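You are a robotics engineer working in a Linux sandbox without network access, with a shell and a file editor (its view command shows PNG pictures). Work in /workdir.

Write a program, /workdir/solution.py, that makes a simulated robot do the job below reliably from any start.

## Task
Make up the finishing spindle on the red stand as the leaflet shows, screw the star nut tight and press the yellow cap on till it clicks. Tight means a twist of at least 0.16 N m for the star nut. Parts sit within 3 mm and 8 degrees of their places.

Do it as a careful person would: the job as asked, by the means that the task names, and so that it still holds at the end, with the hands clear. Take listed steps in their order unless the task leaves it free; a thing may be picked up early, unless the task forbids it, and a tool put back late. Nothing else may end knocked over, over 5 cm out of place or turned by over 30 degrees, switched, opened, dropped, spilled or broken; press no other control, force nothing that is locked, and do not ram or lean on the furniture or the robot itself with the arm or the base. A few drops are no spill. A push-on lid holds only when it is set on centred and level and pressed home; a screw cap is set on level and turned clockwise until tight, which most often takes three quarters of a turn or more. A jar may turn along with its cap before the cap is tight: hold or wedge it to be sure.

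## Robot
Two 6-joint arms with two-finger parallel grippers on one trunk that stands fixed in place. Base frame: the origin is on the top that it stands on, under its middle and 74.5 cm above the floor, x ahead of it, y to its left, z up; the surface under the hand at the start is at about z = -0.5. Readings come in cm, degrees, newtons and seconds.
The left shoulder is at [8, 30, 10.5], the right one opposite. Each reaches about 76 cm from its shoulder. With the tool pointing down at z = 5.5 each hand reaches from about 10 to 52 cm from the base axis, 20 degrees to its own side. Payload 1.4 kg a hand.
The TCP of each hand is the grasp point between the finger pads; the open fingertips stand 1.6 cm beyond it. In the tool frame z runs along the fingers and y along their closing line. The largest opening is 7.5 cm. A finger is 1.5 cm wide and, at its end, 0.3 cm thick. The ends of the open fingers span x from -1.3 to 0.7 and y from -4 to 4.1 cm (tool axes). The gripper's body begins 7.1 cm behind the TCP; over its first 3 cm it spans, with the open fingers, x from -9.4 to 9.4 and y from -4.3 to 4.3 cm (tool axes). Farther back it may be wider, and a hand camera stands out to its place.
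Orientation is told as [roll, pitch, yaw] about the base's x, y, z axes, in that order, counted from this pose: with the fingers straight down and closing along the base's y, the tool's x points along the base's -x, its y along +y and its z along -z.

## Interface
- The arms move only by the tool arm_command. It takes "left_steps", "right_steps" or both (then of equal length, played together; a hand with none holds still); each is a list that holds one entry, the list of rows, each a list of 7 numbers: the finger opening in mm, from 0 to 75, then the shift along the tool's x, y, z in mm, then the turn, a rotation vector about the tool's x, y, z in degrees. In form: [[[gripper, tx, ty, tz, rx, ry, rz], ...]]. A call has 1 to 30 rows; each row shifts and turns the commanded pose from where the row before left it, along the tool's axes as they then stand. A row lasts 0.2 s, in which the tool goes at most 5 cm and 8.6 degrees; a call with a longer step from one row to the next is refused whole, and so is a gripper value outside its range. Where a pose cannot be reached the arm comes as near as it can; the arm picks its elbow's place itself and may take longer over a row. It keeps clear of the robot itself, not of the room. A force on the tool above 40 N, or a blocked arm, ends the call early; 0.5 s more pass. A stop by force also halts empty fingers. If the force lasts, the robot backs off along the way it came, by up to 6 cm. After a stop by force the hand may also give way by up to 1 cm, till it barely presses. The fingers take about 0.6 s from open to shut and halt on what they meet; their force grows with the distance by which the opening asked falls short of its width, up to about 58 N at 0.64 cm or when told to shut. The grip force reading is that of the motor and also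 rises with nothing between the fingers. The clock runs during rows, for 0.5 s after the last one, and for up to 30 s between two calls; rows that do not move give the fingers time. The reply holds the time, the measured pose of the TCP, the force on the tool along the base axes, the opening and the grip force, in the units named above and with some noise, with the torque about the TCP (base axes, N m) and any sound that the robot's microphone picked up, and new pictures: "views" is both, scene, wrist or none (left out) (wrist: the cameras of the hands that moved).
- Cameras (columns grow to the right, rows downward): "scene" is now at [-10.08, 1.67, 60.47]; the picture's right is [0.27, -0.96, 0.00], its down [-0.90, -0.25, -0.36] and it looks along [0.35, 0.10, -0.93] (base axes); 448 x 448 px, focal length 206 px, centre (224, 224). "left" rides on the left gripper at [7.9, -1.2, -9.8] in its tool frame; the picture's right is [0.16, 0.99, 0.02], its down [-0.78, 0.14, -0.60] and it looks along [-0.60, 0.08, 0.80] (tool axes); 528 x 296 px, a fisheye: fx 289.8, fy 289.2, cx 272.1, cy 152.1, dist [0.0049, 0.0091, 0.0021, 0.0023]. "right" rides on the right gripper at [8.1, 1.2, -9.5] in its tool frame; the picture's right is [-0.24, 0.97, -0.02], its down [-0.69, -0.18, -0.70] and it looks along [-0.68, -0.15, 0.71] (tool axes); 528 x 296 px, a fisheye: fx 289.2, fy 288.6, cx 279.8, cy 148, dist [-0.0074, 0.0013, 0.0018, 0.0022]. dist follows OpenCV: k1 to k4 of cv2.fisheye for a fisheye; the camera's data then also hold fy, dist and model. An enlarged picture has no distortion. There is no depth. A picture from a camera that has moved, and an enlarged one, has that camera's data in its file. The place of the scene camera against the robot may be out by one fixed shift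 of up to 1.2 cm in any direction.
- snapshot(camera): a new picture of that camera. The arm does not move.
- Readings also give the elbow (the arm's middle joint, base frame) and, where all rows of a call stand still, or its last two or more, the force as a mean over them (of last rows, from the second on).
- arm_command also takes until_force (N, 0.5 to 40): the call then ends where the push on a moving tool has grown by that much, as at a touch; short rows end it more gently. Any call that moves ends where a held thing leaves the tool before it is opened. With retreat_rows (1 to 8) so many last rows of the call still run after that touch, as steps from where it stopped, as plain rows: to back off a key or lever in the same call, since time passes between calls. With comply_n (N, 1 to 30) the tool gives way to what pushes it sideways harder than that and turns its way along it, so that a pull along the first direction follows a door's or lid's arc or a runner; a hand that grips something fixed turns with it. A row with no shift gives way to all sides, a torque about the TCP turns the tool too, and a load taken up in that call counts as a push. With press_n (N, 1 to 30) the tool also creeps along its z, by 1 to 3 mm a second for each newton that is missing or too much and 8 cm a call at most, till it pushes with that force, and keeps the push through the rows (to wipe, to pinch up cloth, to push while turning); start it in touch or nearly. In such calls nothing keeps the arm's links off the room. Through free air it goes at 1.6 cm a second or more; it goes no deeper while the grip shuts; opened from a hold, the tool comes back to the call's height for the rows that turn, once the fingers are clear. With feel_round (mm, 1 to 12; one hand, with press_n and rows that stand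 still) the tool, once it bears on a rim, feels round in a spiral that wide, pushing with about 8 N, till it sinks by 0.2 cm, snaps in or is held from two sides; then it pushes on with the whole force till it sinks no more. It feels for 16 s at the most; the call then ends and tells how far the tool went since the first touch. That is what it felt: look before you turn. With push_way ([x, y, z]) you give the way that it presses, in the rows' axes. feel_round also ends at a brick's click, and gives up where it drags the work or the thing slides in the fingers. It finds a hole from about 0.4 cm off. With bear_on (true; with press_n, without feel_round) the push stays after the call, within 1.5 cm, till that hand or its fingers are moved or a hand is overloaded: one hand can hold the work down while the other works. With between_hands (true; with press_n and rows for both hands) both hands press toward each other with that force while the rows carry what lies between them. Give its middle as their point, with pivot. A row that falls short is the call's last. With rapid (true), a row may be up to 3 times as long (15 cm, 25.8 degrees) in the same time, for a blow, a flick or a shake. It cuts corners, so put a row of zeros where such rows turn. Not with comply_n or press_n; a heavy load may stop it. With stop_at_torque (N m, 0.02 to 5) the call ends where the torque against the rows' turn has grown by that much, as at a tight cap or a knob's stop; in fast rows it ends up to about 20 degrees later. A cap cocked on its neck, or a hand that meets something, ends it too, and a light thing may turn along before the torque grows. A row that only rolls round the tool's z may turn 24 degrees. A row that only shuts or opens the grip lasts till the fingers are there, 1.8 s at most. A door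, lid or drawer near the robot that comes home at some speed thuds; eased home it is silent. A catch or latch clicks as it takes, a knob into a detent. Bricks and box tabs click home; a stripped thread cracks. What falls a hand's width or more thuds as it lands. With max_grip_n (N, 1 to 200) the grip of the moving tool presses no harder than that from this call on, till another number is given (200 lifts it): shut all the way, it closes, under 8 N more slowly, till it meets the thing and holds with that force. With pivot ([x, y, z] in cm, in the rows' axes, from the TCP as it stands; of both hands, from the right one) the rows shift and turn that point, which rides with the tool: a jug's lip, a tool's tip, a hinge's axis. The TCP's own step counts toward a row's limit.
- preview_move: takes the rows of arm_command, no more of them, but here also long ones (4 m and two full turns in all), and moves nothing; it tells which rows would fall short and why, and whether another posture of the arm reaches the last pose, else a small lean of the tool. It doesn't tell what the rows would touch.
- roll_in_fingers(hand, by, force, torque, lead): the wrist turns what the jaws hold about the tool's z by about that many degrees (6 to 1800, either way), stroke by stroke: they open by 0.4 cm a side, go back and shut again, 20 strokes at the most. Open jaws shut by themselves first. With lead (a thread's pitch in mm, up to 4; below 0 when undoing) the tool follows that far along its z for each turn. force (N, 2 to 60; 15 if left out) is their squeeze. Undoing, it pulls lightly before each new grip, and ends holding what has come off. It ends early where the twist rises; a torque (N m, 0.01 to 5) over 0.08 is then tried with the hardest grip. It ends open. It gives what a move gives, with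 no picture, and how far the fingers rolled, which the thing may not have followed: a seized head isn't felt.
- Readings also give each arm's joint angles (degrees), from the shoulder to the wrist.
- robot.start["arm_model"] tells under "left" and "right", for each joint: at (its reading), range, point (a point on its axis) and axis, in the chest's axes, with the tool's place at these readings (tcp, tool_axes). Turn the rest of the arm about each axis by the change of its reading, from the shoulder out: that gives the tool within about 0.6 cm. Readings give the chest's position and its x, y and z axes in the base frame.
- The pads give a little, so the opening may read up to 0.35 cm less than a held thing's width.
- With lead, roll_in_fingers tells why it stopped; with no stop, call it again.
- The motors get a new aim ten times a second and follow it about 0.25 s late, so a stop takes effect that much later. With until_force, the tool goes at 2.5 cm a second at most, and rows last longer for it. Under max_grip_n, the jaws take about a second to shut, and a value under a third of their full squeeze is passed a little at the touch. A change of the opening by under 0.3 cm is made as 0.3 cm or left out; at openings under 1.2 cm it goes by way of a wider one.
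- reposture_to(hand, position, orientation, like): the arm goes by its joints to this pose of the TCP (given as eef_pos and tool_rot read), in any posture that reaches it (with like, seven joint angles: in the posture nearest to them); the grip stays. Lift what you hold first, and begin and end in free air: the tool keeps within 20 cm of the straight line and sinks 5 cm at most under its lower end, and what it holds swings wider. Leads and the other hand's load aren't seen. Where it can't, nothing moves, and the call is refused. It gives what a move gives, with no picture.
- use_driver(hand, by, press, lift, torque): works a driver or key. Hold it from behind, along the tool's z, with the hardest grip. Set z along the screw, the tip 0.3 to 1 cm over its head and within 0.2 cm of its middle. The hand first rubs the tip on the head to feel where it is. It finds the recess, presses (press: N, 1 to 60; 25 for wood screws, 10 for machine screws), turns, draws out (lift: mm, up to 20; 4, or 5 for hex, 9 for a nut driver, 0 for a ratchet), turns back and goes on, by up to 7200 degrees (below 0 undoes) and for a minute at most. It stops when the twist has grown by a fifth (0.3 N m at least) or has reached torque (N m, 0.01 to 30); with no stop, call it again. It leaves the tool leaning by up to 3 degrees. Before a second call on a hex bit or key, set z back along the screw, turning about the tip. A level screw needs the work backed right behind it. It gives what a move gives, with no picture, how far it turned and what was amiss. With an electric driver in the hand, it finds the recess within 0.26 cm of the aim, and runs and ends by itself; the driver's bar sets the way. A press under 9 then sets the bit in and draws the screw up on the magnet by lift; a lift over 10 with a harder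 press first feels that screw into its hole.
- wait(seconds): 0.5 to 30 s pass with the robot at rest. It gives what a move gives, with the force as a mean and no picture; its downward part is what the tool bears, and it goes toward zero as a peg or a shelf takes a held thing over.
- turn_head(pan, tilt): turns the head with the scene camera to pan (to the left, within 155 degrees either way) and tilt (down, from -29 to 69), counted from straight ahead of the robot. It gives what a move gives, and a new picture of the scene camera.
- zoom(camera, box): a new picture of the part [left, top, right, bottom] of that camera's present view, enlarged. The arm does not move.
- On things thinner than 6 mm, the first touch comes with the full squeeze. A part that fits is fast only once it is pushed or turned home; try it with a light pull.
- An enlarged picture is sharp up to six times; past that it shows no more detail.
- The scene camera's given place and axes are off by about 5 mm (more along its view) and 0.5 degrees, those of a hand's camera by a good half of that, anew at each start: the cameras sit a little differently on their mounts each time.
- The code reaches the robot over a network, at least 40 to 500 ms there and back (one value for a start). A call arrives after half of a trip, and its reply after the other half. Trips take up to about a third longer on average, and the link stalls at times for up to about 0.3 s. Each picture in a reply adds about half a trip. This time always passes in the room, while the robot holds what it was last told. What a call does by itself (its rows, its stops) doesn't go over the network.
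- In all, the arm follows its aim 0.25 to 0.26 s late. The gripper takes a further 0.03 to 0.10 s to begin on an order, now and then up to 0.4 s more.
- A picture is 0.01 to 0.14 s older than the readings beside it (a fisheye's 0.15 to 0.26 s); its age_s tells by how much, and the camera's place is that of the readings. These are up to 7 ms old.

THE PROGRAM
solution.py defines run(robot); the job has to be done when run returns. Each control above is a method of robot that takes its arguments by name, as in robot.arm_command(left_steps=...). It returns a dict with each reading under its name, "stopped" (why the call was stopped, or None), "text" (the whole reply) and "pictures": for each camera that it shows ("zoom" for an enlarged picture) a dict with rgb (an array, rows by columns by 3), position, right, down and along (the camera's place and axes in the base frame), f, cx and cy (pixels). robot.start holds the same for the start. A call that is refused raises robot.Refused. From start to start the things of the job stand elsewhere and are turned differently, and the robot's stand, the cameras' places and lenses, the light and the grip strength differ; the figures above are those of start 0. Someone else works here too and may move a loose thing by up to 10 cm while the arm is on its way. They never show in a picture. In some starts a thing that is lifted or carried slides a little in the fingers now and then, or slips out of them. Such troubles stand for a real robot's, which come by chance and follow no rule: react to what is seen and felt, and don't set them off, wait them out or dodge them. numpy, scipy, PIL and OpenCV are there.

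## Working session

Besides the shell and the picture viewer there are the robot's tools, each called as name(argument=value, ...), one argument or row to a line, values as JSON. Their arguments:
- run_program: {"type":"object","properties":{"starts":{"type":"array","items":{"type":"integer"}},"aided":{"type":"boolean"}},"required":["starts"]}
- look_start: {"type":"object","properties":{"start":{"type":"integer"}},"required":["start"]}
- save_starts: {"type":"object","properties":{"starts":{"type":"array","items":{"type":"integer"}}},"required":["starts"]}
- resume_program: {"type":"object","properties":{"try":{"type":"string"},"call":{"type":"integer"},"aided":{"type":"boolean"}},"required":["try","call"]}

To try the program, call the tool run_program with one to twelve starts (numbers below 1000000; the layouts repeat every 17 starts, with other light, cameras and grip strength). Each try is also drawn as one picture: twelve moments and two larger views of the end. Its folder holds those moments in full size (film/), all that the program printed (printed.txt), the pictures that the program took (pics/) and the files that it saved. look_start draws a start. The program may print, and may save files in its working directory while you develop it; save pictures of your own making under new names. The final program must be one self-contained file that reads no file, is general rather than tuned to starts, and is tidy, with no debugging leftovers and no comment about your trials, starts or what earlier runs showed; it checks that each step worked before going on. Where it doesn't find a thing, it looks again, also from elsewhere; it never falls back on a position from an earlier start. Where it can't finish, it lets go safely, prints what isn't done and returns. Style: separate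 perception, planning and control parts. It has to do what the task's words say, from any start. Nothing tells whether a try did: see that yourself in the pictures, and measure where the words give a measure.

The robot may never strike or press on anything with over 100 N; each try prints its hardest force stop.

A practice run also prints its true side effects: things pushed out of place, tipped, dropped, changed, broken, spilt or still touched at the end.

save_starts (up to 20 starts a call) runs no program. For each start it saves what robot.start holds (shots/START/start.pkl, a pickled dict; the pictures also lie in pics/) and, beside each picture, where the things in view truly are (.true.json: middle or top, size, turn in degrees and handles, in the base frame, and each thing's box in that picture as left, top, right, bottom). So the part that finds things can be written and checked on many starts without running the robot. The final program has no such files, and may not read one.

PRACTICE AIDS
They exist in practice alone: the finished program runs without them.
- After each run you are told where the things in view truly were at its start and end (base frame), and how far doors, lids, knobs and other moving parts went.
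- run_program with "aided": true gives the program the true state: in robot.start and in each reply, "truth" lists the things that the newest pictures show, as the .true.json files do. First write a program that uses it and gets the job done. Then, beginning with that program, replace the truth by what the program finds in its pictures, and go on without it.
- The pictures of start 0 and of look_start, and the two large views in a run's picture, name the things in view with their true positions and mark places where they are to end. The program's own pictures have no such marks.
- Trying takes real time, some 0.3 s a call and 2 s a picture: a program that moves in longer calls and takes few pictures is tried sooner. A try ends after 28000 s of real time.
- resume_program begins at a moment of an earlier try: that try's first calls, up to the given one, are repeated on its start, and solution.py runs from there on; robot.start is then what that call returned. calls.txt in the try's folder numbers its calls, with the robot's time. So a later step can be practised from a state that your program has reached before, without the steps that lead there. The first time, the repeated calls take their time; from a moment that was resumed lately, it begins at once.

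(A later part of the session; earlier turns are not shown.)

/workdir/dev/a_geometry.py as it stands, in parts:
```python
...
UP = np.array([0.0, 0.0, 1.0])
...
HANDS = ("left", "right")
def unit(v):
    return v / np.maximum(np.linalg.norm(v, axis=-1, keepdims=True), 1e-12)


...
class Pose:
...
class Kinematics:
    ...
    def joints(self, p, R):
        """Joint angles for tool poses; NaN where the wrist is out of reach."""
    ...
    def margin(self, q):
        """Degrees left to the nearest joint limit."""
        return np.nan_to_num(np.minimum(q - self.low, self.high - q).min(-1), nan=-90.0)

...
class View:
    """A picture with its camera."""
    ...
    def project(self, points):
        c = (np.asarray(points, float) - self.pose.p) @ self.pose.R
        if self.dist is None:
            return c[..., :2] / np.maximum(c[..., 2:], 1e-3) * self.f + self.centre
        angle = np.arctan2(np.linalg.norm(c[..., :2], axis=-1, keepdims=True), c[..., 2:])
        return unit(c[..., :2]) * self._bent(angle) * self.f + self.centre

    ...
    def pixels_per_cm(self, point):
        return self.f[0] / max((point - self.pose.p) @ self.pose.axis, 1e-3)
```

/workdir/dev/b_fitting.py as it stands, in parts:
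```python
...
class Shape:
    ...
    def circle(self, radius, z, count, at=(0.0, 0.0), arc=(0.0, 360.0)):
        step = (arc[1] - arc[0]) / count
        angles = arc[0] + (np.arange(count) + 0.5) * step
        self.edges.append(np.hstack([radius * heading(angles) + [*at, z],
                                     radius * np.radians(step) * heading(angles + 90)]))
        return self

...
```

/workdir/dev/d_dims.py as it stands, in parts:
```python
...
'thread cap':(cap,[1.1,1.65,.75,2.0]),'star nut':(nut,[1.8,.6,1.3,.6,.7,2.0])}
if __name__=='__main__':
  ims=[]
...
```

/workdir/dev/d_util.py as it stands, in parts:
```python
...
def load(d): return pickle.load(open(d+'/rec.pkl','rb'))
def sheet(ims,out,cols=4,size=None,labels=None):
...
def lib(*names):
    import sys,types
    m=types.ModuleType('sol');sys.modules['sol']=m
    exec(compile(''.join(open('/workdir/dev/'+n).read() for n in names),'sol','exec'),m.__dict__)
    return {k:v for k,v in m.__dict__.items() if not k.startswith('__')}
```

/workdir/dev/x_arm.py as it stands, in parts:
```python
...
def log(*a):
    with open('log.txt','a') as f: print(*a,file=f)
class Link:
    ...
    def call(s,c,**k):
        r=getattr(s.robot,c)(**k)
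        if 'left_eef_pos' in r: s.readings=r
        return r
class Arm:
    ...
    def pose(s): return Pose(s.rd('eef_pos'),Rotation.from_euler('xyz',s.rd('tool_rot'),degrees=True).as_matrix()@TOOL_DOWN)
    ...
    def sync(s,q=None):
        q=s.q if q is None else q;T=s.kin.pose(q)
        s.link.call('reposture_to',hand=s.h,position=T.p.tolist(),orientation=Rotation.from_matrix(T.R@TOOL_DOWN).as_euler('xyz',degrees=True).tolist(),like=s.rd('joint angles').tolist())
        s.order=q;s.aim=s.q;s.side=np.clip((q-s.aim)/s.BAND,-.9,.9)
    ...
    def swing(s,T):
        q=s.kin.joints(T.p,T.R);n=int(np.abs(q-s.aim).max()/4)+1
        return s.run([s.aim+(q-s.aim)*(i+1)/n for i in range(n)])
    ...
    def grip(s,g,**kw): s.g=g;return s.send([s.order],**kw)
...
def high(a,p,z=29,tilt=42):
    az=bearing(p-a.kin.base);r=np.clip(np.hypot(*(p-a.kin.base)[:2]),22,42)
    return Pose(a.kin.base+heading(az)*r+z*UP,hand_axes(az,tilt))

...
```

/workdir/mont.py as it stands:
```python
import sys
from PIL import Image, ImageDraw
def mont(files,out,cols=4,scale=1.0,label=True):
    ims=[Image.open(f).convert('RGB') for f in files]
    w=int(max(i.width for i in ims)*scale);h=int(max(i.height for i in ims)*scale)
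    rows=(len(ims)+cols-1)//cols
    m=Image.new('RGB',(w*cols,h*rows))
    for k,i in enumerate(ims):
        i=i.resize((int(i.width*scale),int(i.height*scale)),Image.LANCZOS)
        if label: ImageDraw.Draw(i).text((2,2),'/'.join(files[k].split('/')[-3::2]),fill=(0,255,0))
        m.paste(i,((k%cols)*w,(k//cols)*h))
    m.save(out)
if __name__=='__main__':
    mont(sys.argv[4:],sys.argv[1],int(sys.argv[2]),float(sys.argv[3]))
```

run_program(
  starts=[6],
  aided=true,
)

```text
start 6: the program ran to its end; ended at 318 s after 264 calls; force stops 0; side effects: spindle flange1 was dropped, not set down; spindle scourer was dropped, not set down; spindle mop was dropped, not set down; picture: runs/013_start6/film.png
truly, at the start (base frame, cm): spindle flange middle [21.7, -0.1, -0.4], turned 127.0 degrees; scouring drum middle [11.0, 15.1, 1.1], turned -63.0 degrees; short spacer middle [32.7, 30.9, -0.1], turned -92.0 degrees; bristle wheel middle [43.6, -54.9, 1.1], turned 56.0 degrees; long spacer middle [30.1, 12.2, 0.3], turned 30.0 degrees; calico mop middle [48.4, -33.1, 1.1], turned 177.0 degrees; spindle flange middle [37.7, -13.8, -0.4], turned 129.0 degrees; star nut middle [29.7, 21.7, 0.2], turned 102.0 degrees; thread cap middle [42.6, -19.9, 0.2], turned -67.0 degrees; spindle leaflet middle [56.1, -4.6, 11.5], turned -91.0 degrees; sandal footbed middle [21.0, 62.7, 2.0], turned -16.0 degrees; burnishing wax tin middle [68.2, -61.1, 2.0], turned -153.0 degrees; sole cement tin middle [79.3, 48.4, 4.6], turned 80.0 degrees
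truly, at the end (base frame, cm): spindle flange middle [24.6, -11.6, 13.1], turned 108.0 degrees; scouring drum middle [24.6, -11.6, 4.9], turned -81.0 degrees; short spacer middle [31.8, 31.1, -0.1], turned -85.0 degrees; bristle wheel middle [24.6, -11.6, 8.6], turned 160.0 degrees; long spacer middle [24.6, -11.6, 11.6], turned 9.0 degrees; calico mop middle [36.2, -8.4, 1.1], turned -24.0 degrees; star nut middle [29.7, 21.7, 0.2], turned 102.0 degrees; thread cap middle [42.6, -19.9, 0.2], turned -67.0 degrees; spindle leaflet middle [56.1, -4.6, 11.5], turned -91.0 degrees; sandal footbed middle [21.0, 62.7, 2.0], turned -16.0 degrees
```

```bash
cd /workdir/runs/013_start6 && grep -v -e '^  settle' -e '^hover' -e '^near' -e '^side' log.txt | sed -e 's/ M \[[^]]*\]//' -e 's/  */ /g' | cut -c1-170 | head -150
```

```text
===== flange
 sight 1 hover [ 37.93 -12.92 0.08] [-2.75 -1.82] -0.1 sup 0.87
 sight 2 near [ 37.61 -12.85 0.1 ] [-2.7 -1.64] -0.1 sup 0.84
low t 15.4 [ 37.71 -12.75 2.29] F [ 0.6 -2.8 4.3] g 7.5 0.1 err [0.16 0.14 0.14] lag [ 0.6 1.06 0.88 -1.8 0.96 0.89] +++-++ 
down t 18.3 [ 37.59 -12.83 1.72] F [ 0.5 -0.9 4.4] g 7.5 0.0 err [0.04 0.06 0.27] lag [ 0.47 1.16 0.98 -1.97 0.8 0.23] +++-+0 
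shut t 20.0 [ 37.71 -12.8 1.65] F [-1.3 -1.1 3.9] g 4.84 30.9 err [0.16 0.09 0.2 ] lag [ 0.47 1. 0.73 -1.16 0.69 0.24] +++-+0 
lift t 21.6 [ 37.46 -13.01 6.85] F [ 1.3 -1.3 -6.3] g 4.84 30.2 err [-0.09 -0.12 -0.6 ] lag [ 0.58 -1.33 -1.87 1.92 0.76 0.38] +--++0 
 sight 3 held [ 36.6 -13.13 5.05] [-0.37 -0.22] 0.0 sup 0.81
in hand before [ 1.08 -0. 1.12] [-0.6 -0. -0.8] after [1.77 0.28 0.89] [-0.62 0. -0.78] turn [-0.86 1.38 0.02]
over t 27.9 [ 25.07 -10.39 27.2 ] F [-1.2 2.2 2.4] g 4.84 31.0 err [-0.01 0.2 -0.2 ] lag [-0.41 0.45 0.56 0.75 -0.76 -0.79] -+++-- 
 sight 4 tip [ 24.2 -10.92 22.9 ] [-0.09 -0.96] 7.7 sup 0.69
over t 29.3 [ 24.91 -10.72 26.22] F [1.6 4.7 5.4] g 4.84 30.7 err [-0.06 -0.14 -0.48] lag [-0.54 -1.19 0.7 -2.84 -1.15 0.55] --+--+ 
 sight 5 tip [ 24.34 -10.71 23.19] [-0.37 -1.65] 7.8 sup 0.7
 sight 6 held [ 24.37 -10.81 24.77] [-0.16 -0.75] 20.7 sup 0.82
[1.23 0.32 0.89] [-0.6 -0. -0.8]
low t 31.1 [ 24.94 -10.6 25.66] F [1.9 4. 5.5] g 4.84 30.6 err [0.07 0.07 0.21] lag [-0.52 -0.86 0.62 -2.3 -1.11 0.6 ] --+--+ 
z -8 t 36.0 [ 24.73 -10.57 16.43] F [3.7 2. 4.2] g 4.84 30.6 err [-0.19 -0.15 -0.22] lag [ 0.1 -1.32 0.92 -3.32 0.61 0.77] +-+-++ 
 T [24.6, -11.6, 14.2] 150.0 4 [13.7, 14.8]
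open t 37.6 [ 25.21 -10.15 17.02] F [3.4 2.9 3.5] g 6.65 0.0 err [0.29 0.27 0.37] lag [ 0.2 -0.76 0.86 -1.43 0.61 0.77] +-+-++ heard: thud
 T [24.6, -11.6, 2.6] 141.0 0 [2.2, 3.0]
out t 39.5 [ 25.22 -10.32 27.28] F [-5.2 0. -7. ] g 6.65 0.1 err [0.36 0.38 0.63] lag [-0.45 1.29 -1.92 2.91 -0.84 -0.78] -+-+-- 
===== scouring drum
 sight 7 hover [ 9.94 16.56 0.79] [ 0.17 -3.93] -29.9 sup 0.68
 sight 8 near [ 9.81 16.34 0.77] [ 0.02 -3.67] -29.4 sup 0.63
low t 55.7 [10.05 16.21 5.15] F [1.4 1. 4.3] g 6.95 0.1 err [0.24 0.1 0.08] lag [ 0.72 1.43 1.07 -2.28 0.95 0.54] +++-++ 
down t 58.5 [ 9.73 16.06 4.62] F [0.8 0.6 4. ] g 6.95 0.0 err [-0.08 -0.05 0.25] lag [ 0.49 1.89 1.31 -2.55 0.68 -0.05] +++-0+ right hand out of reach, approached as far 
shut t 60.6 [ 9.76 16.1 4.5 ] F [ 1. -2.1 2.9] g 4.21 28.5 err [-0.05 -0.01 0.13] lag [ 0.49 1.74 1.15 -2.15 0.58 -0.05] +++-0+ 
lift t 62.2 [ 9.75 16.14 10.12] F [ 2.7 -0.6 -5.5] g 4.21 29.0 err [-0.06 0.03 -0.25] lag [ 0.5 -1.33 -0.98 0.71 0.73 0.15] +--+0+ 
 sight 9 held [ 9.42 15.82 6.11] [ 0.16 -2.07] -33.1 sup 0.54
in hand before [ 2.42 -0.05 2.85] [-0.65 -0. -0.76] after [2.99 0.26 2.69] [-0.66 -0. -0.76] turn [-0.55 -0.25 -3.86]
 sight 10 tip [ 23.99 -10.62 22.82] [ 1.44 -1.54] 6.6 sup 0.67
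 sight 11 tip [ 24.5 -10.06 22.01] [-2.79 -5.86] 2.4 sup 0.47
over t 74.4 [ 24.37 -10.46 28.04] F [ 4.4 -0.8 6. ] g 4.21 29.1 err [-0.27 -0.04 -0.38] lag [ 0.42 -1.44 2.46 -3.22 -1.36 0.77] +-+--+ 
 sight 12 held [ 23.91 -10.26 24.21] [ 1.1 -3.89] -57.8 sup 0.58
[2.69 0.32 2.76] [-0.65 -0. -0.76]
low t 75.9 [ 24.61 -10.59 27.08] F [0.7 3.9 6.1] g 4.21 28.7 err [ 0.03 -0.02 0.02] lag [-0.44 -1.59 2.68 -3.43 -1.32 -1.15] --+--- 
z -2 t 77.6 [25.06 -9.92 26.54] F [ 0.9 -1.6 10.4] g 4.24 29.6 err [0.45 0.47 2.27] lag [ 0.31 0.44 3.77 -0.48 1.55 0.31] +-+-++ 
 T [25.1, -10.8, 23.8] -90.0 10 [20.8, 26.9]
z -3.5 t 79.0 [25.49 -9.18 25.5 ] F [ 2.9 0.9 10.4] g 4.24 29.3 err [0.87 1.11 2.73] lag [ 0.13 0.2 3.82 1.43 1.96 -0.25] +-+-++ 
 T [25.3, -10.4, 23.4] -87.0 31 [18.3, 28.4]
z -5 t 80.5 [25.3 -9.39 24.29] F [ 0.5 -1. 12.1] g 4.21 28.9 err [0.66 0.8 3.02] lag [ 0.14 1.08 3.96 0.63 1.57 -0.24] +-+-++ 
 T [25.1, -10.7, 22.5] -84.0 39 [16.8, 28.3]
z -6 t 81.8 [25.39 -9.3 23.99] F [-1.3 -2.3 13.3] g 4.21 29.1 err [0.74 0.82 3.71] lag [ 0.28 1.57 4.62 0.66 1.69 -0.25] +-+-++ 
 T [25.1, -10.7, 22.5] -84.0 39 [16.8, 28.3]
open t 83.2 [25.77 -9.1 23.61] F [ 0.2 -2.7 8.9] g 6.22 0.3 err [1.12 1.02 3.33] lag [ 0.24 1.2 3.76 2.11 1.3 -0.35] +-+-++ 
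 T [25.1, -10.7, 22.5] -87.0 40 [16.9, 28.2]
out t 84.9 [ 24.88 -10.23 28.82] F [-4.1 1.7 -6.9] g 6.22 0.0 err [0.32 0.42 0.56] lag [-0.76 0.16 0.45 1.34 -1.32 -0.84] -+-+-- heard: thud
===== short spacer
 sight 13 hover [33.76 31.44 -0.48] [-1.7 -3.23] -2.4 sup 0.91
 sight 14 near [33.49 31.5 -0.5 ] [-1.09 -3.71] -2.4 sup 0.9
low t 99.3 [33.65 31.38 1.73] F [-0.2 1.8 4.2] g 5.59 0.0 err [ 0.19 -0.03 0.04] lag [-0.41 0.89 0.88 -1.67 -1.09 1.21] -++--+ 
down t 102.0 [33.46 31.46 1.13] F [-3.6 -0.9 7.1] g 5.59 0.1 err [-0. 0.05 0.14] lag [ 0.19 0.9 1. -2. 1.09 0.77] +++-++ 
shut t 104.7 [34.05 31.38 1.32] F [ 0.2 -1.4 3.7] g 0.0 16.3 err [ 0.59 -0.03 0.33] lag [0.16 0.67 0.76 0.07 0.71 0.63] +++-++ 
lift t 106.3 [33.73 31.36 7.15] F [ 1.2 0. -5.1] g 0.0 15.7 err [ 0.27 -0.05 0.16] lag [ 0.26 -0.48 -1.71 2.27 0.82 0.62] +--+++ 
 sight 15 held [31.9 32.25 5.89] [ 3.77 -3.16] -2.4 sup 0.21
in hand before [1.62 0.03 1.02] [-0.64 -0. -0.77] after [ 2.23 0.86 -0.17] [-0.7 0.01 -0.72] turn [-0.83 4.34 -0.26]
over t 115.6 [ 24.04 -12.61 26.8 ] F [-2.6 9.8 -9.4] g 0.0 15.6 err [-0.03 0.3 -0.23] lag [-0.35 1.71 -2.96 -0.72 -0.02 1.06] -+--++ 
 sight 16 tip [ 25.64 -12.59 23.12] [-2.25 -0.82] -0.0 sup 0.66
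over t 117.4 [ 25.12 -14.52 26.74] F [-3.3 10.7 -8.6] g 0.0 16.1 err [-0.16 0.04 0.23] lag [-0.25 1.39 -1.8 1.41 -0.9 1.05] -+-+-+ 
 sight 17 tip [ 25.68 -12.25 22.88] [-2.21 -1.2 ] 0.3 sup 0.66
 sight 18 held [ 25.65 -11.35 25.33] [ 0.45 -5.89] -74.5 sup 0.3
[ 3.05 1.51 -0.88] [-0.76 0.02 -0.65]
low t 119.4 [ 24.94 -15.04 24.12] F [ 4.8 -9.6 7.1] g 0.0 15.8 err [-0.11 0.27 -1.2 ] lag [-0.39 -1.62 1.23 -2.63 -1.33 0.04] --+--0 
z -2 t 123.4 [ 25.26 -15.25 22.18] F [ 3.5 -9.9 4.6] g 0.0 16.2 err [ 0.1 0. -0.34] lag [ 0.5 -1.65 0.49 -1.49 0.61 1.11] +-+-++ 
 T [31.8, 31.1, -0.1] -85.0 0 [-0.8, 0.6]
z -5 t 125.2 [ 25.58 -15.92 21.26] F [ 1.3 -9.4 6.8] g 0.0 16.1 err [ 0.31 -0.73 1.73] lag [ 0.69 -0.67 1.42 0.67 0.79 0.91] +-+-++ 
 T [31.8, 31.1, -0.1] -85.0 0 [-0.8, 0.6]
z -8 t 127.1 [ 26.03 -16.79 20.96] F [ 1.3 -8.3 9.9] g 0.0 16.5 err [ 0.64 -1.66 4.43] lag [0.81 0.87 2.23 3.69 0.89 0.54] +0+-++ 
 T [31.8, 31.1, -0.1] -85.0 0 [-0.8, 0.6]
open t 128.8 [ 25.5 -15.8 19.05] F [ 0.8 -2. 3.2] g 4.75 0.1 err [ 0.11 -0.67 2.52] lag [0.68 0.83 0.69 1.36 0.13 0.59] +0+-++ 
 T [31.8, 31.1, -0.1] -85.0 0 [-0.8, 0.6]
out t 130.6 [ 25.28 -15.55 27.02] F [-2.9 9.3 -7.7] g 4.75 0.1 err [ 0.28 -0.21 0.5 ] lag [-0.49 1.72 -1.47 2.72 -1.23 -0.8 ] -+-+-- 
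===== bristle wheel
 sight 19 hover [ 43.95 -55.47 0.26] [-2.68 2.94] 89.2 sup 0.58
 sight 20 near [ 43.83 -55.39 0.25] [-2.14 3.1 ] 89.2 sup 0.43
low t 145.7 [ 43.99 -55.4 4.84] F [-0.1 -1.9 4.2] g 7.02 0.0 err [ 0.29 -0.2 0.29] lag [ 0.66 2.02 1.43 -2.56 0.76 -0.4 ] +++-+- 
down t 148.4 [ 43.66 -55.2 3.96] F [-1.3 -1.3 4.1] g 7.02 0.0 err [-0.04 -0. 0.11] lag [ 0.74 1.88 1.58 -2.93 0.93 -0.01] 0++-00 
shut t 150.3 [ 43.72 -55.25 3.96] F [-0.5 -1.9 4.3] g 4.24 29.0 err [ 0.02 -0.05 0.11] lag [ 0.67 1.87 1.41 -2.44 0.73 0.08] 0++-00 
lift t 151.9 [ 42.88 -54.64 8.46] F [-0.8 -0.7 -7.6] g 4.24 28.2 err [-0.82 0.56 -1.39] lag [ 0.54 -1.51 -1.03 -0.46 0.53 -0.05] +--++0 
 sight 21 held [ 42.59 -54.35 4.42] [1.8 1.83] 86.5 sup 0.34
in hand before [2.44 0.06 2.8 ] [-0.65 -0.01 -0.76] after [2.96 0.21 2.78] [-0.66 0.01 -0.75] turn [ 1.72 0.16 -2.67]
 sight 22 tip [ 24.06 -10.49 22.87] [ 1.11 -1.88] 7.6 sup 0.74
 sight 23 tip [ 24.19 -11.33 22.8 ] [-1.88 -3.24] -2.6 sup 0.63
over t 166.4 [ 24.1 -11.46 28.47] F [ 4.4 -1.3 5.5] g 4.24 28.5 err [-0.39 -0.48 -0.41] lag [ 0.49 -1.46 2.16 -3.77 0.96 0.76] +-+-0+ 
 sight 24 held [ 23.7 -11.34 24.56] [ 1.54 -2.79] -177.8 sup 0.44
[2.72 0.26 2.83] [-0.65 -0.01 -0.76]
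low t 168.0 [ 24.73 -11.2 27.54] F [5.4 0.3 5.3] g 4.24 28.3 err [ 0.34 -0.15 -0.02] lag [ 0.36 -1.75 2.42 -3.73 0.53 0.63] +-+-++ 
z -2 t 170.6 [ 24.38 -10.91 24.82] F [2.5 5. 5.3] g 4.24 29.4 err [-0.01 -0.03 0.05] lag [-0.31 -1.69 2.46 -3.82 -1.56 -1.05] --+--- 
 T [24.3, -11.6, 21.6] 158.0 1 [19.5, 23.7]
z -3.5 t 172.1 [ 24.24 -10.78 23.55] F [4.2 0.3 4.8] g 4.24 29.1 err [-0.16 0.03 0.28] lag [ 0.07 -1.01 2.24 -3.46 -0.23 0.76] 0-+-00 
 T [24.4, -11.5, 20.4] 158.0 1 [18.5, 22.4]
z -5 t 173.5 [ 24.5 -10.79 21.82] F [5. 1.2 3.9] g 4.24 28.1 err [ 0.09 -0.04 0.05] lag [ 0.27 -1.35 2.09 -3.26 0.18 1.09] +-+-++ 
 T [24.6, -11.6, 18.8] 157.0 1 [16.7, 20.8]
z -6 t 174.8 [ 24.49 -10.76 20.76] F [5.6 1. 3.2] g 4.24 28.7 err [ 0.07 -0.06 -0.01] lag [ 0.3 -1.39 2.02 -3.28 0.18 0.87] +-+-++ 
 T [24.6, -11.6, 17.7] 157.0 1 [15.6, 19.8]
z -8 t 176.3 [ 24.46 -10.76 18.79] F [4. 1.1 3.7] g 4.24 28.6 err [ 0.03 -0.15 0.02] lag [ 0.38 -1.06 1.86 -3.3 0.12 0.8 ] +-+-++ 
 T [24.6, -11.6, 15.7] 156.0 1 [13.7, 17.8]
open t 177.7 [ 24.62 -10.6 19.06] F [4.9 0.1 4.1] g 6.25 0.0 err [0.19 0.01 0.29] lag [ 0.34 -0.86 1.93 -2.63 0.15 0.7 ] +-+-++ 
 T [24.6, -11.6, 8.6] 153.0 0 [6.8, 10.5]
out t 179.6 [ 24.79 -10.56 29.63] F [-4.7 1.3 -7.3] g 6.25 0.2 err [0.42 0.51 0.87] lag [-0.36 0.24 0.38 1.33 -0.94 -0.76] -+-+-- 
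===== long spacer
 sight 25 hover [31.45 11.67 -0.31] [-3.14 -0.85] -2.6 sup 0.92
 sight 26 near [31.09 11.81 -0.38] [-2.88 -1.59] -2.3 sup 0.89
low t 195.1 [31.27 11.74 2.33] F [0.7 2.1 4.7] g 5.65 0.1 err [ 0.27 -0.02 0.21] lag [-0.37 1.16 1.03 -2.04 -1.04 0.63] -++--- 
down t 197.9 [31.27 11.65 1.77] F [0.7 0.5 4.4] g 5.65 0.0 err [ 0.27 -0.11 0.35] lag [-0.27 0.96 1.06 -2.2 0.49 0.06] -++-0- 
shut t 199.6 [31.17 11.68 1.53] F [-0.1 1.5 3.1] g 3.09 30.0 err [ 0.17 -0.08 0.11] lag [-0.25 0.92 0.32 -1.23 0.4 0.08] -++-0- 
lift t 201.2 [31.23 11.63 7.71] F [ 1.9 1.6 -5.8] g 3.04 27.9 err [ 0.23 -0.13 0.29] lag [-0.25 -0.52 -1.55 1.75 0.36 -0.06] 0--+00 
 sight 27 held [30.58 12.53 5.56] [-0.15 -2.95] -2.3 sup 0.85
in hand before [ 1.36 -0.05 1.35] [-0.64 0. -0.77] after [2.23 0.21 0.92] [-0.68 0.01 -0.73] turn [1.43 3.15 0.02]
over t 208.7 [ 24.22 -11.59 27.57] F [-4. 8.4 -9.4] g 3.04 27.6 err [-0.2 0.43 -0.22] lag [-0.01 1.73 -2.77 1.79 0.96 1.18] -+-+++ 
 sight 28 tip [ 25.43 -12.32 22.83] [-1.94 -1.14] -0.4 sup 0.67
over t 210.2 [ 25.48 -13.48 27.15] F [-3.8 10.5 -9.9] g 3.04 28.0 err [ 0.07 -0.06 0.15] lag [-0.13 1.05 -1.3 0.94 -1.31 1.05] -+-+-+ 
 sight 29 tip [ 25.75 -12.09 22.75] [-2.4 -1.46] 0.2 sup 0.75
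 sight 30 held [ 25.59 -12.6 25.08] [-2.16 -0.76] -35.6 sup 0.83
[2. 0.3 1. ] [-0.68 0.01 -0.74]
low t 212.2 [ 25.78 -13.1 24.76] F [ 3.8 -9.9 7. ] g 3.04 28.5 err [ 0.18 -0.09 -0.85] lag [ 0.36 -1.25 0.04 -1.22 -1.08 1. ] +-+--+ 
z -2 t 216.3 [ 25.48 -12.76 22.84] F [ 3.7 -10.7 6.6] g 3.04 28.0 err [-0.24 0.18 0.02] lag [ 0.47 -1.67 0.44 -1.64 0.49 0.4 ] +-+-0+ 
 T [24.5, -11.4, 21.2] 2.0 2 [20.0, 22.3]
z -5 t 218.2 [ 25.57 -13. 20.21] F [ 3.5 -10.2 4.7] g 3.04 27.7 err [-0.27 -0.14 0.39] lag [ 0.65 -1.67 0.87 -1.27 0.8 0.52] +-+-++ 
 T [24.6, -11.5, 18.5] 2.0 1 [17.3, 19.6]
z -7.5 t 219.8 [ 25.55 -13.05 17.81] F [ 2.3 -10.7 4.1] g 3.04 28.1 err [-0.4 -0.25 0.49] lag [ 0.77 -1.75 1.2 -1.55 0.66 0.69] +-+-++ 
 T [24.6, -11.5, 16.1] 2.0 1 [14.9, 17.2]
open t 221.3 [ 25.79 -12.91 17.75] F [ 2.7 -8.7 4.2] g 4.84 0.0 err [-0.16 -0.11 0.43] lag [ 0.42 -1.49 0.63 -1.03 0.61 0.66] +-+-++ 
 T [24.6, -11.6, 11.6] 4.0 0 [10.5, 12.7]
out t 223.1 [ 25.95 -13.33 27.58] F [-3.3 10.6 -8.7] g 4.84 0.1 err [ 0.4 -0.29 0.77] lag [-0.34 1.73 -1.29 2.79 -1.39 -1.07] -+-+-- 
===== calico mop
 sight 31 hover [ 48.85 -33.03 0.04] [-2.9 0.58] -149.0 sup 0.74
 sight 32 near [ 48.8 -32.87 0.05] [-3.15 0.7 ] -148.8 sup 0.63
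low t 238.4 [ 48.86 -32.87 4.49] F [ 1. -1.2 3.6] g 6.95 0.0 err [ 0.26 -0.04 0.14] lag [ 0.83 1.81 1.55 -3.02 -0.43 -0.76] +++-++ 
down t 241.2 [ 48.71 -32.91 3.9 ] F [0.9 0.1 4.3] g 6.95 0.0 err [ 0.11 -0.08 0.25] lag [ 0.09 1.87 1.63 -3.15 -0.56 -0.49] -++-+0 
shut t 242.8 [ 48.74 -32.96 3.86] F [0.7 0.4 4.6] g 4.81 29.4 err [ 0.14 -0.13 0.21] lag [ 0.1 1.9 1.31 -2.56 -0.69 -0.41] -++-+0 
lift t 244.5 [ 47.91 -32.89 8.82] F [ 0.6 -1.9 -6.3] g 4.81 29.7 err [-0.69 -0.06 -0.83] lag [ 0.09 -1.53 -0.86 -0. -0.62 -0.34] ---++0 
 sight 33 held [ 47.07 -32.55 4.81] [-1.57 0.74] -149.9 sup 0.46
in hand before [2.6 0.14 2.78] [-0.65 -0. -0.76] after [3.32 0.33 2.4 ] [-0.65 -0. -0.76] turn [ 0.24 0.1 -1.11]
 sight 34 tip [ 24.09 -10.54 22.81] [ 1.33 -1.6 ] 7.0 sup 0.67
 sight 35 tip [ 24.13 -11.4 22.8 ] [-2.29 -2.42] -4.8 sup 0.69
over t 257.5 [ 25.01 -10.77 28.9 ] F [ 1.1 -4. -7.8] g 4.81 29.4 err [-0.07 0.26 0.11] lag [ 0.24 -0.46 0.69 -0.56 2.38 2.2 ] ++-+++ 
 sight 36 held [ 22.76 -11.49 25.3 ] [ 2.64 -2.13] -118.4 sup 0.39
[4.14 0.32 1.15] [-0.68 -0.02 -0.73]
low t 259.1 [ 26.28 -10.81 27.03] F [3.1 3.2 5.5] g 4.81 29.8 err [ 0.11 -0.51 -0.29] lag [ 0.25 -1.91 2.45 -4. 1.17 -0.99] +-+-+- 
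z -2 t 263.5 [ 26.87 -10.29 26.49] F [ 2.6 -1.7 8.8] g 4.81 30.0 err [0.63 0.06 1.98] lag [ 0.52 -0.2 3.45 -1.46 -0.18 1.41] +-+-++ 
 T [26.7, -11.2, 23.7] -153.0 14 [20.5, 26.9]
z -3.5 t 265.0 [27.75 -9.67 25.38] F [4.8 2.8 8.3] g 4.8 28.7 err [1.49 0.62 2.37] lag [ 0.59 -0.66 3.25 1.21 -1.26 1.39] +-+-++ 
 T [27.1, -10.8, 22.8] -148.0 38 [17.7, 28.0]
z -5 t 266.5 [28.06 -9.34 24.6 ] F [5.5 2.1 7.9] g 4.79 28.2 err [1.79 0.9 3.09] lag [ 0.5 -0.49 3.79 2.12 -1.8 0.82] +-+-++ 
 T [27.4, -10.6, 22.2] -144.0 48 [16.4, 28.1]
z -6 t 267.7 [28.36 -9.08 24.19] F [ 4.9 2.1 10.1] g 4.79 27.7 err [2.08 1.12 3.67] lag [ 0.47 -0.24 4. 3.21 -2.26 0.53] +-+-++ 
 T [27.7, -10.3, 21.8] -145.0 46 [16.0, 27.6]
z -7.5 t 269.2 [28.77 -8.61 23.7 ] F [ 6.5 1.5 12. ] g 4.79 27.6 err [2.48 1.54 4.68] lag [ 0.49 0.21 4.4 4.92 -2.46 0.53] +-+-++ 
 T [28.2, -9.7, 21.3] -144.0 44 [15.5, 27.1]
```

View /workdir/runs/013_start6/film.png

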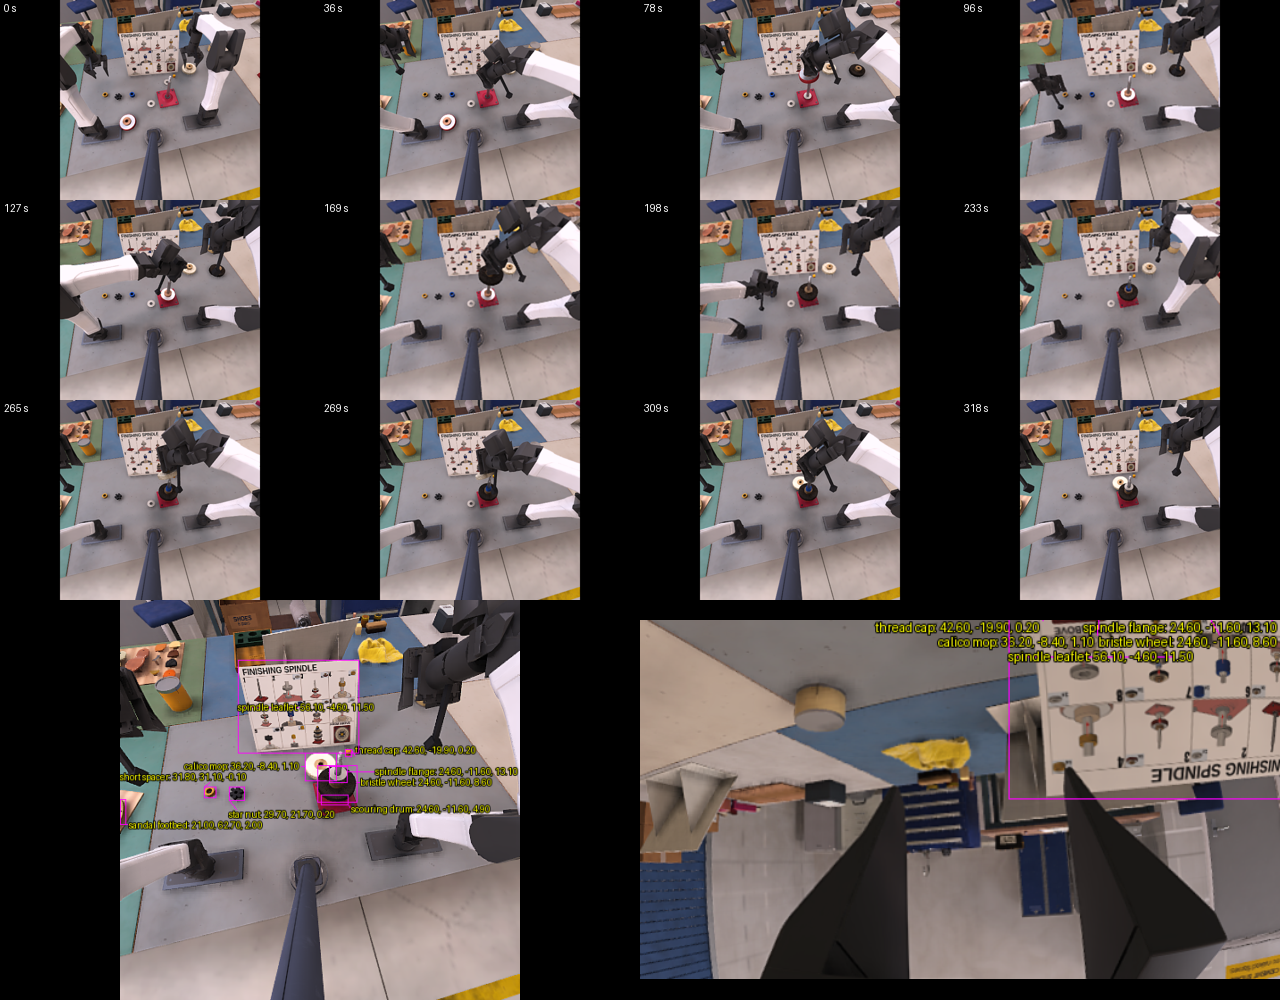

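```bash
cd /workdir/dev && tail -12 ../runs/013_start6/log.txt | cut -c1-110
cat > x1.py <<'E'
def run(robot):
    link=Link(robot);A={h:Arm(link,h,robot.start['pictures'][h]) for h in HANDS};sc=.99
    try:
        for a in A.values(): a.sync();a.swing(high(a,a.pose.p,30,46))
        a,b=A['right'],A['left']
        scene=View(link.call('turn_head',pan=-10,tilt=35)['pictures']['scene'])
        p=np.array([38,5,36.]);ray=unit(p+[0,-8,0]-scene.pose.p);z=unit(np.cross(UP,ray));up=np.cross(ray,z)
        for tag,x in (('side',-up),('under',-ray),('over',ray)):
            T=Pose(p,np.column_stack([x,np.cross(z,x),z]));q=a.kin.joints(T.p,T.R);log(tag,q)
            if a.kin.margin(q)<0: q=np.clip(q,a.kin.low+2,a.kin.high-2);T=a.kin.pose(q)
            a.swing(T)
            for g in (0,48,75):
                a.grip(g)
                for c,size in ((a.pose([-1,0,-7]),28),(a.pose([-1,0,-2]),14)):
                    u,v=scene.project(c).astype(int).tolist();r=int(size/2*scene.pixels_per_cm(c))
                    link.rec.append(dict(tag=(tag,g,size),pic=link.call('zoom',camera='scene',box=[u-r,v-r,u+r,v+r])['pictures']['zoom'],p=a.pose.p,R=a.pose.R))
    finally: pickle.dump(dict(rec=link.rec),open('rec.pkl','wb'))
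E
cat a_geometry.py b_fitting.py c_shapes.py x_arm.py x1.py > ../solution.py
```

```text
[1.51 0.31 0.87] [-0.59 -0.   -0.8 ]
low t 305.1 [ 23.66 -11.65  24.66] F [3.7 3.2 5. ] M [-0.2   0.04 -0.03] g 4.84 29.7 err [-0.92 -0.94 -0.79] l
  settle t 305.9 [ 24.53 -10.75  25.22] F [-1.8 -2.3 -6.4] M [-0.18  0.05  0.01] g 4.84 29.9 err [-0.05 -0.04 
  settle t 306.8 [ 24.75 -10.77  25.41] F [-0.8 -4.3 -7.9] M [-0.03  0.16  0.11] g 4.84 29.9 err [ 0.17 -0.06 
  settle t 307.6 [ 24.66 -10.71  25.46] F [-2.5 -3.4 -8.1] M [ 0.04 -0.18 -0.09] g 4.84 29.5 err [ 0.08 -0.   
z -2 t 309.1 [ 24.47 -10.9   22.54] F [4.3 2.1 4. ] M [-0.13  0.12  0.02] g 4.84 29.8 err [-0.09 -0.26 -0.11] 
      T [24.6, -11.6, 2.6] 142.0 0 [2.2, 3.0]
z -3.8 t 310.5 [ 24.5  -10.81  20.76] F [5.1 2.6 4.3] M [-0.04  0.17  0.05] g 4.84 29.6 err [-0.04 -0.22 -0.09
      T [24.6, -11.6, 2.6] 142.0 0 [2.2, 3.0]
open t 312.0 [ 24.71 -10.62  21.11] F [5.  1.2 4.2] M [-0.06  0.17  0.15] g 6.55 0.0 err [ 0.17 -0.03  0.26] l
      T [24.6, -11.5, 2.6] 142.0 0 [2.2, 3.0]
out t 313.4 [ 25.01 -10.45  27.27] F [-3.9 -0.1 -6.1] M [ 0.05 -0.11 -0.15] g 6.55 0.1 err [0.41 0.29 0.62] la
```

run_program(
  starts=[6],
  aided=true,
)

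```text
start 6: the program ran to its end; ended at 42 s after 36 calls; force stops 0; side effects: none; picture: runs/014_start6/film.png
truly, at the start (base frame, cm): spindle flange middle [21.7, -0.1, -0.4], turned 127.0 degrees; scouring drum middle [11.0, 15.1, 1.1], turned -63.0 degrees; short spacer middle [32.7, 30.9, -0.1], turned -92.0 degrees; bristle wheel middle [43.6, -54.9, 1.1], turned 56.0 degrees; long spacer middle [30.1, 12.2, 0.3], turned 30.0 degrees; calico mop middle [48.4, -33.1, 1.1], turned 177.0 degrees; spindle flange middle [37.7, -13.8, -0.4], turned 129.0 degrees; star nut middle [29.7, 21.7, 0.2], turned 102.0 degrees; thread cap middle [42.6, -19.9, 0.2], turned -67.0 degrees; spindle leaflet middle [56.1, -4.6, 11.5], turned -91.0 degrees; sandal footbed middle [21.0, 62.7, 2.0], turned -16.0 degrees; burnishing wax tin middle [68.2, -61.1, 2.0], turned -153.0 degrees; sole cement tin middle [79.3, 48.4, 4.6], turned 80.0 degrees
truly, at the end (base frame, cm): spindle flange middle [21.7, -0.1, -0.4], turned 127.0 degrees; scouring drum middle [11.0, 15.1, 1.1], turned -63.0 degrees; short spacer middle [32.7, 30.9, -0.1], turned -92.0 degrees; long spacer middle [30.1, 12.2, 0.3], turned 30.0 degrees; calico mop middle [48.4, -33.1, 1.1], turned 177.0 degrees; spindle flange middle [37.7, -13.8, -0.4], turned 129.0 degrees; star nut middle [29.7, 21.7, 0.2], turned 102.0 degrees; thread cap middle [42.6, -19.9, 0.2], turned -67.0 degrees; spindle leaflet middle [56.1, -4.6, 11.5], turned -91.0 degrees
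```

```bash
cd /workdir/dev && cat ../runs/014_start6/log.txt && cat > d_hand.py <<'E'
from d_util import *
globals().update(lib('a_geometry.py'))
D=load('/workdir/runs/014_start6');R={r['tag']:r for r in D['rec']}
def rect(tag,z0,z1,a0,a1,k,off=0):
    r=R[tag];v=View(r['pic']);T=Pose(r['p'],r['R'])
    Z,A=np.meshgrid(np.arange(z0,z1,1/k),np.arange(a0,a1,1/k));O=np.zeros_like(Z)+off
    P=np.stack([A,O,Z] if tag[0]=='side' else [O,A,Z],-1)
    im=cv2.remap(v.rgb,v.project(T(P)).astype(np.float32),None,cv2.INTER_CUBIC);im=(255*(im/255.)**.55).astype(np.uint8)
    for z in range(z0,z1):
        for a in range(a0,a1): cv2.circle(im,(int((z-z0)*k),int((a-a0)*k)),2 if z%5==0 and a%5==0 else 1,(255,0,0) if z==0 or a==0 else (0,255,0),-1)
    for z in range(z0,z1,2):cv2.putText(im,str(z),(int((z-z0)*k),12),0,.4,(0,0,255),1)
    for a in range(a0,a1,2):cv2.putText(im,str(a),(0,int((a-a0)*k)),0,.4,(0,0,255),1)
    return im
if __name__=='__main__': sheet([rect(('side',0,28),-20,4,-12,12,26),rect(('side',0,14),-9,3,-10,2,52),rect(('over',48,28),-20,4,-12,12,26,-4),rect(('under',48,28),-20,4,-12,12,26,0),rect(('over',75,14),-9,3,-6,6,52,-2),rect(('under',0,14),-9,3,-6,6,52,0)],'a.png',3)
E
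python d_hand.py
```

```text
side [ 28.32   9.04  87.68  -6.73 -60.04  33.7 ]
under [ 27.44  11.32  98.88 -20.2  -60.92 123.7 ]
over [ 33.55  -2.47 102.67 -10.2  -54.81 -56.3 ]
```

View /workdir/pics/a.png

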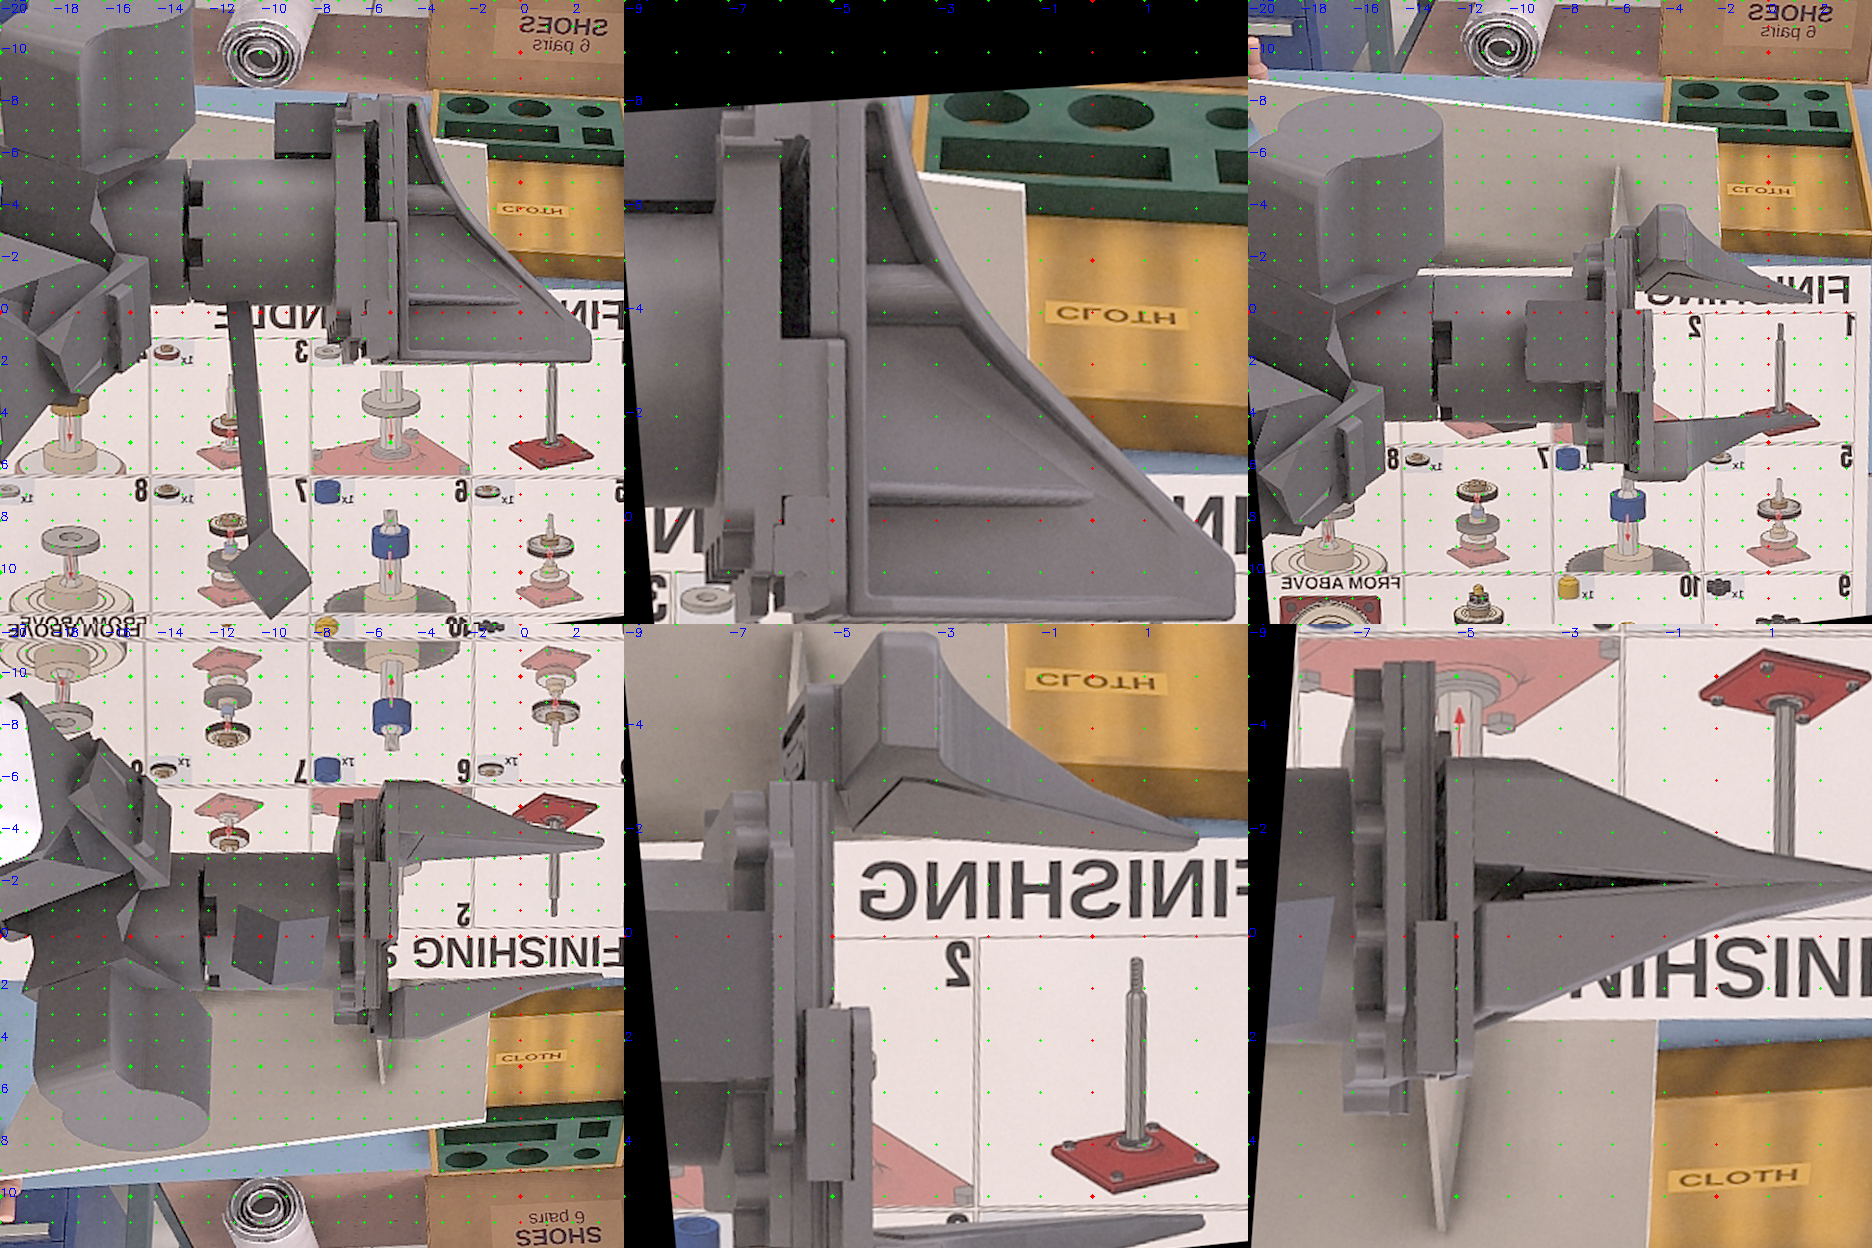

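```bash
cd /workdir/runs/013_start6
python /workdir/mont.py /workdir/pics/a.png 4 0.85 s10.png s11.png s23.png s35.png s12.png s24.png s33.png s36.png
```

```text
(no output)
```

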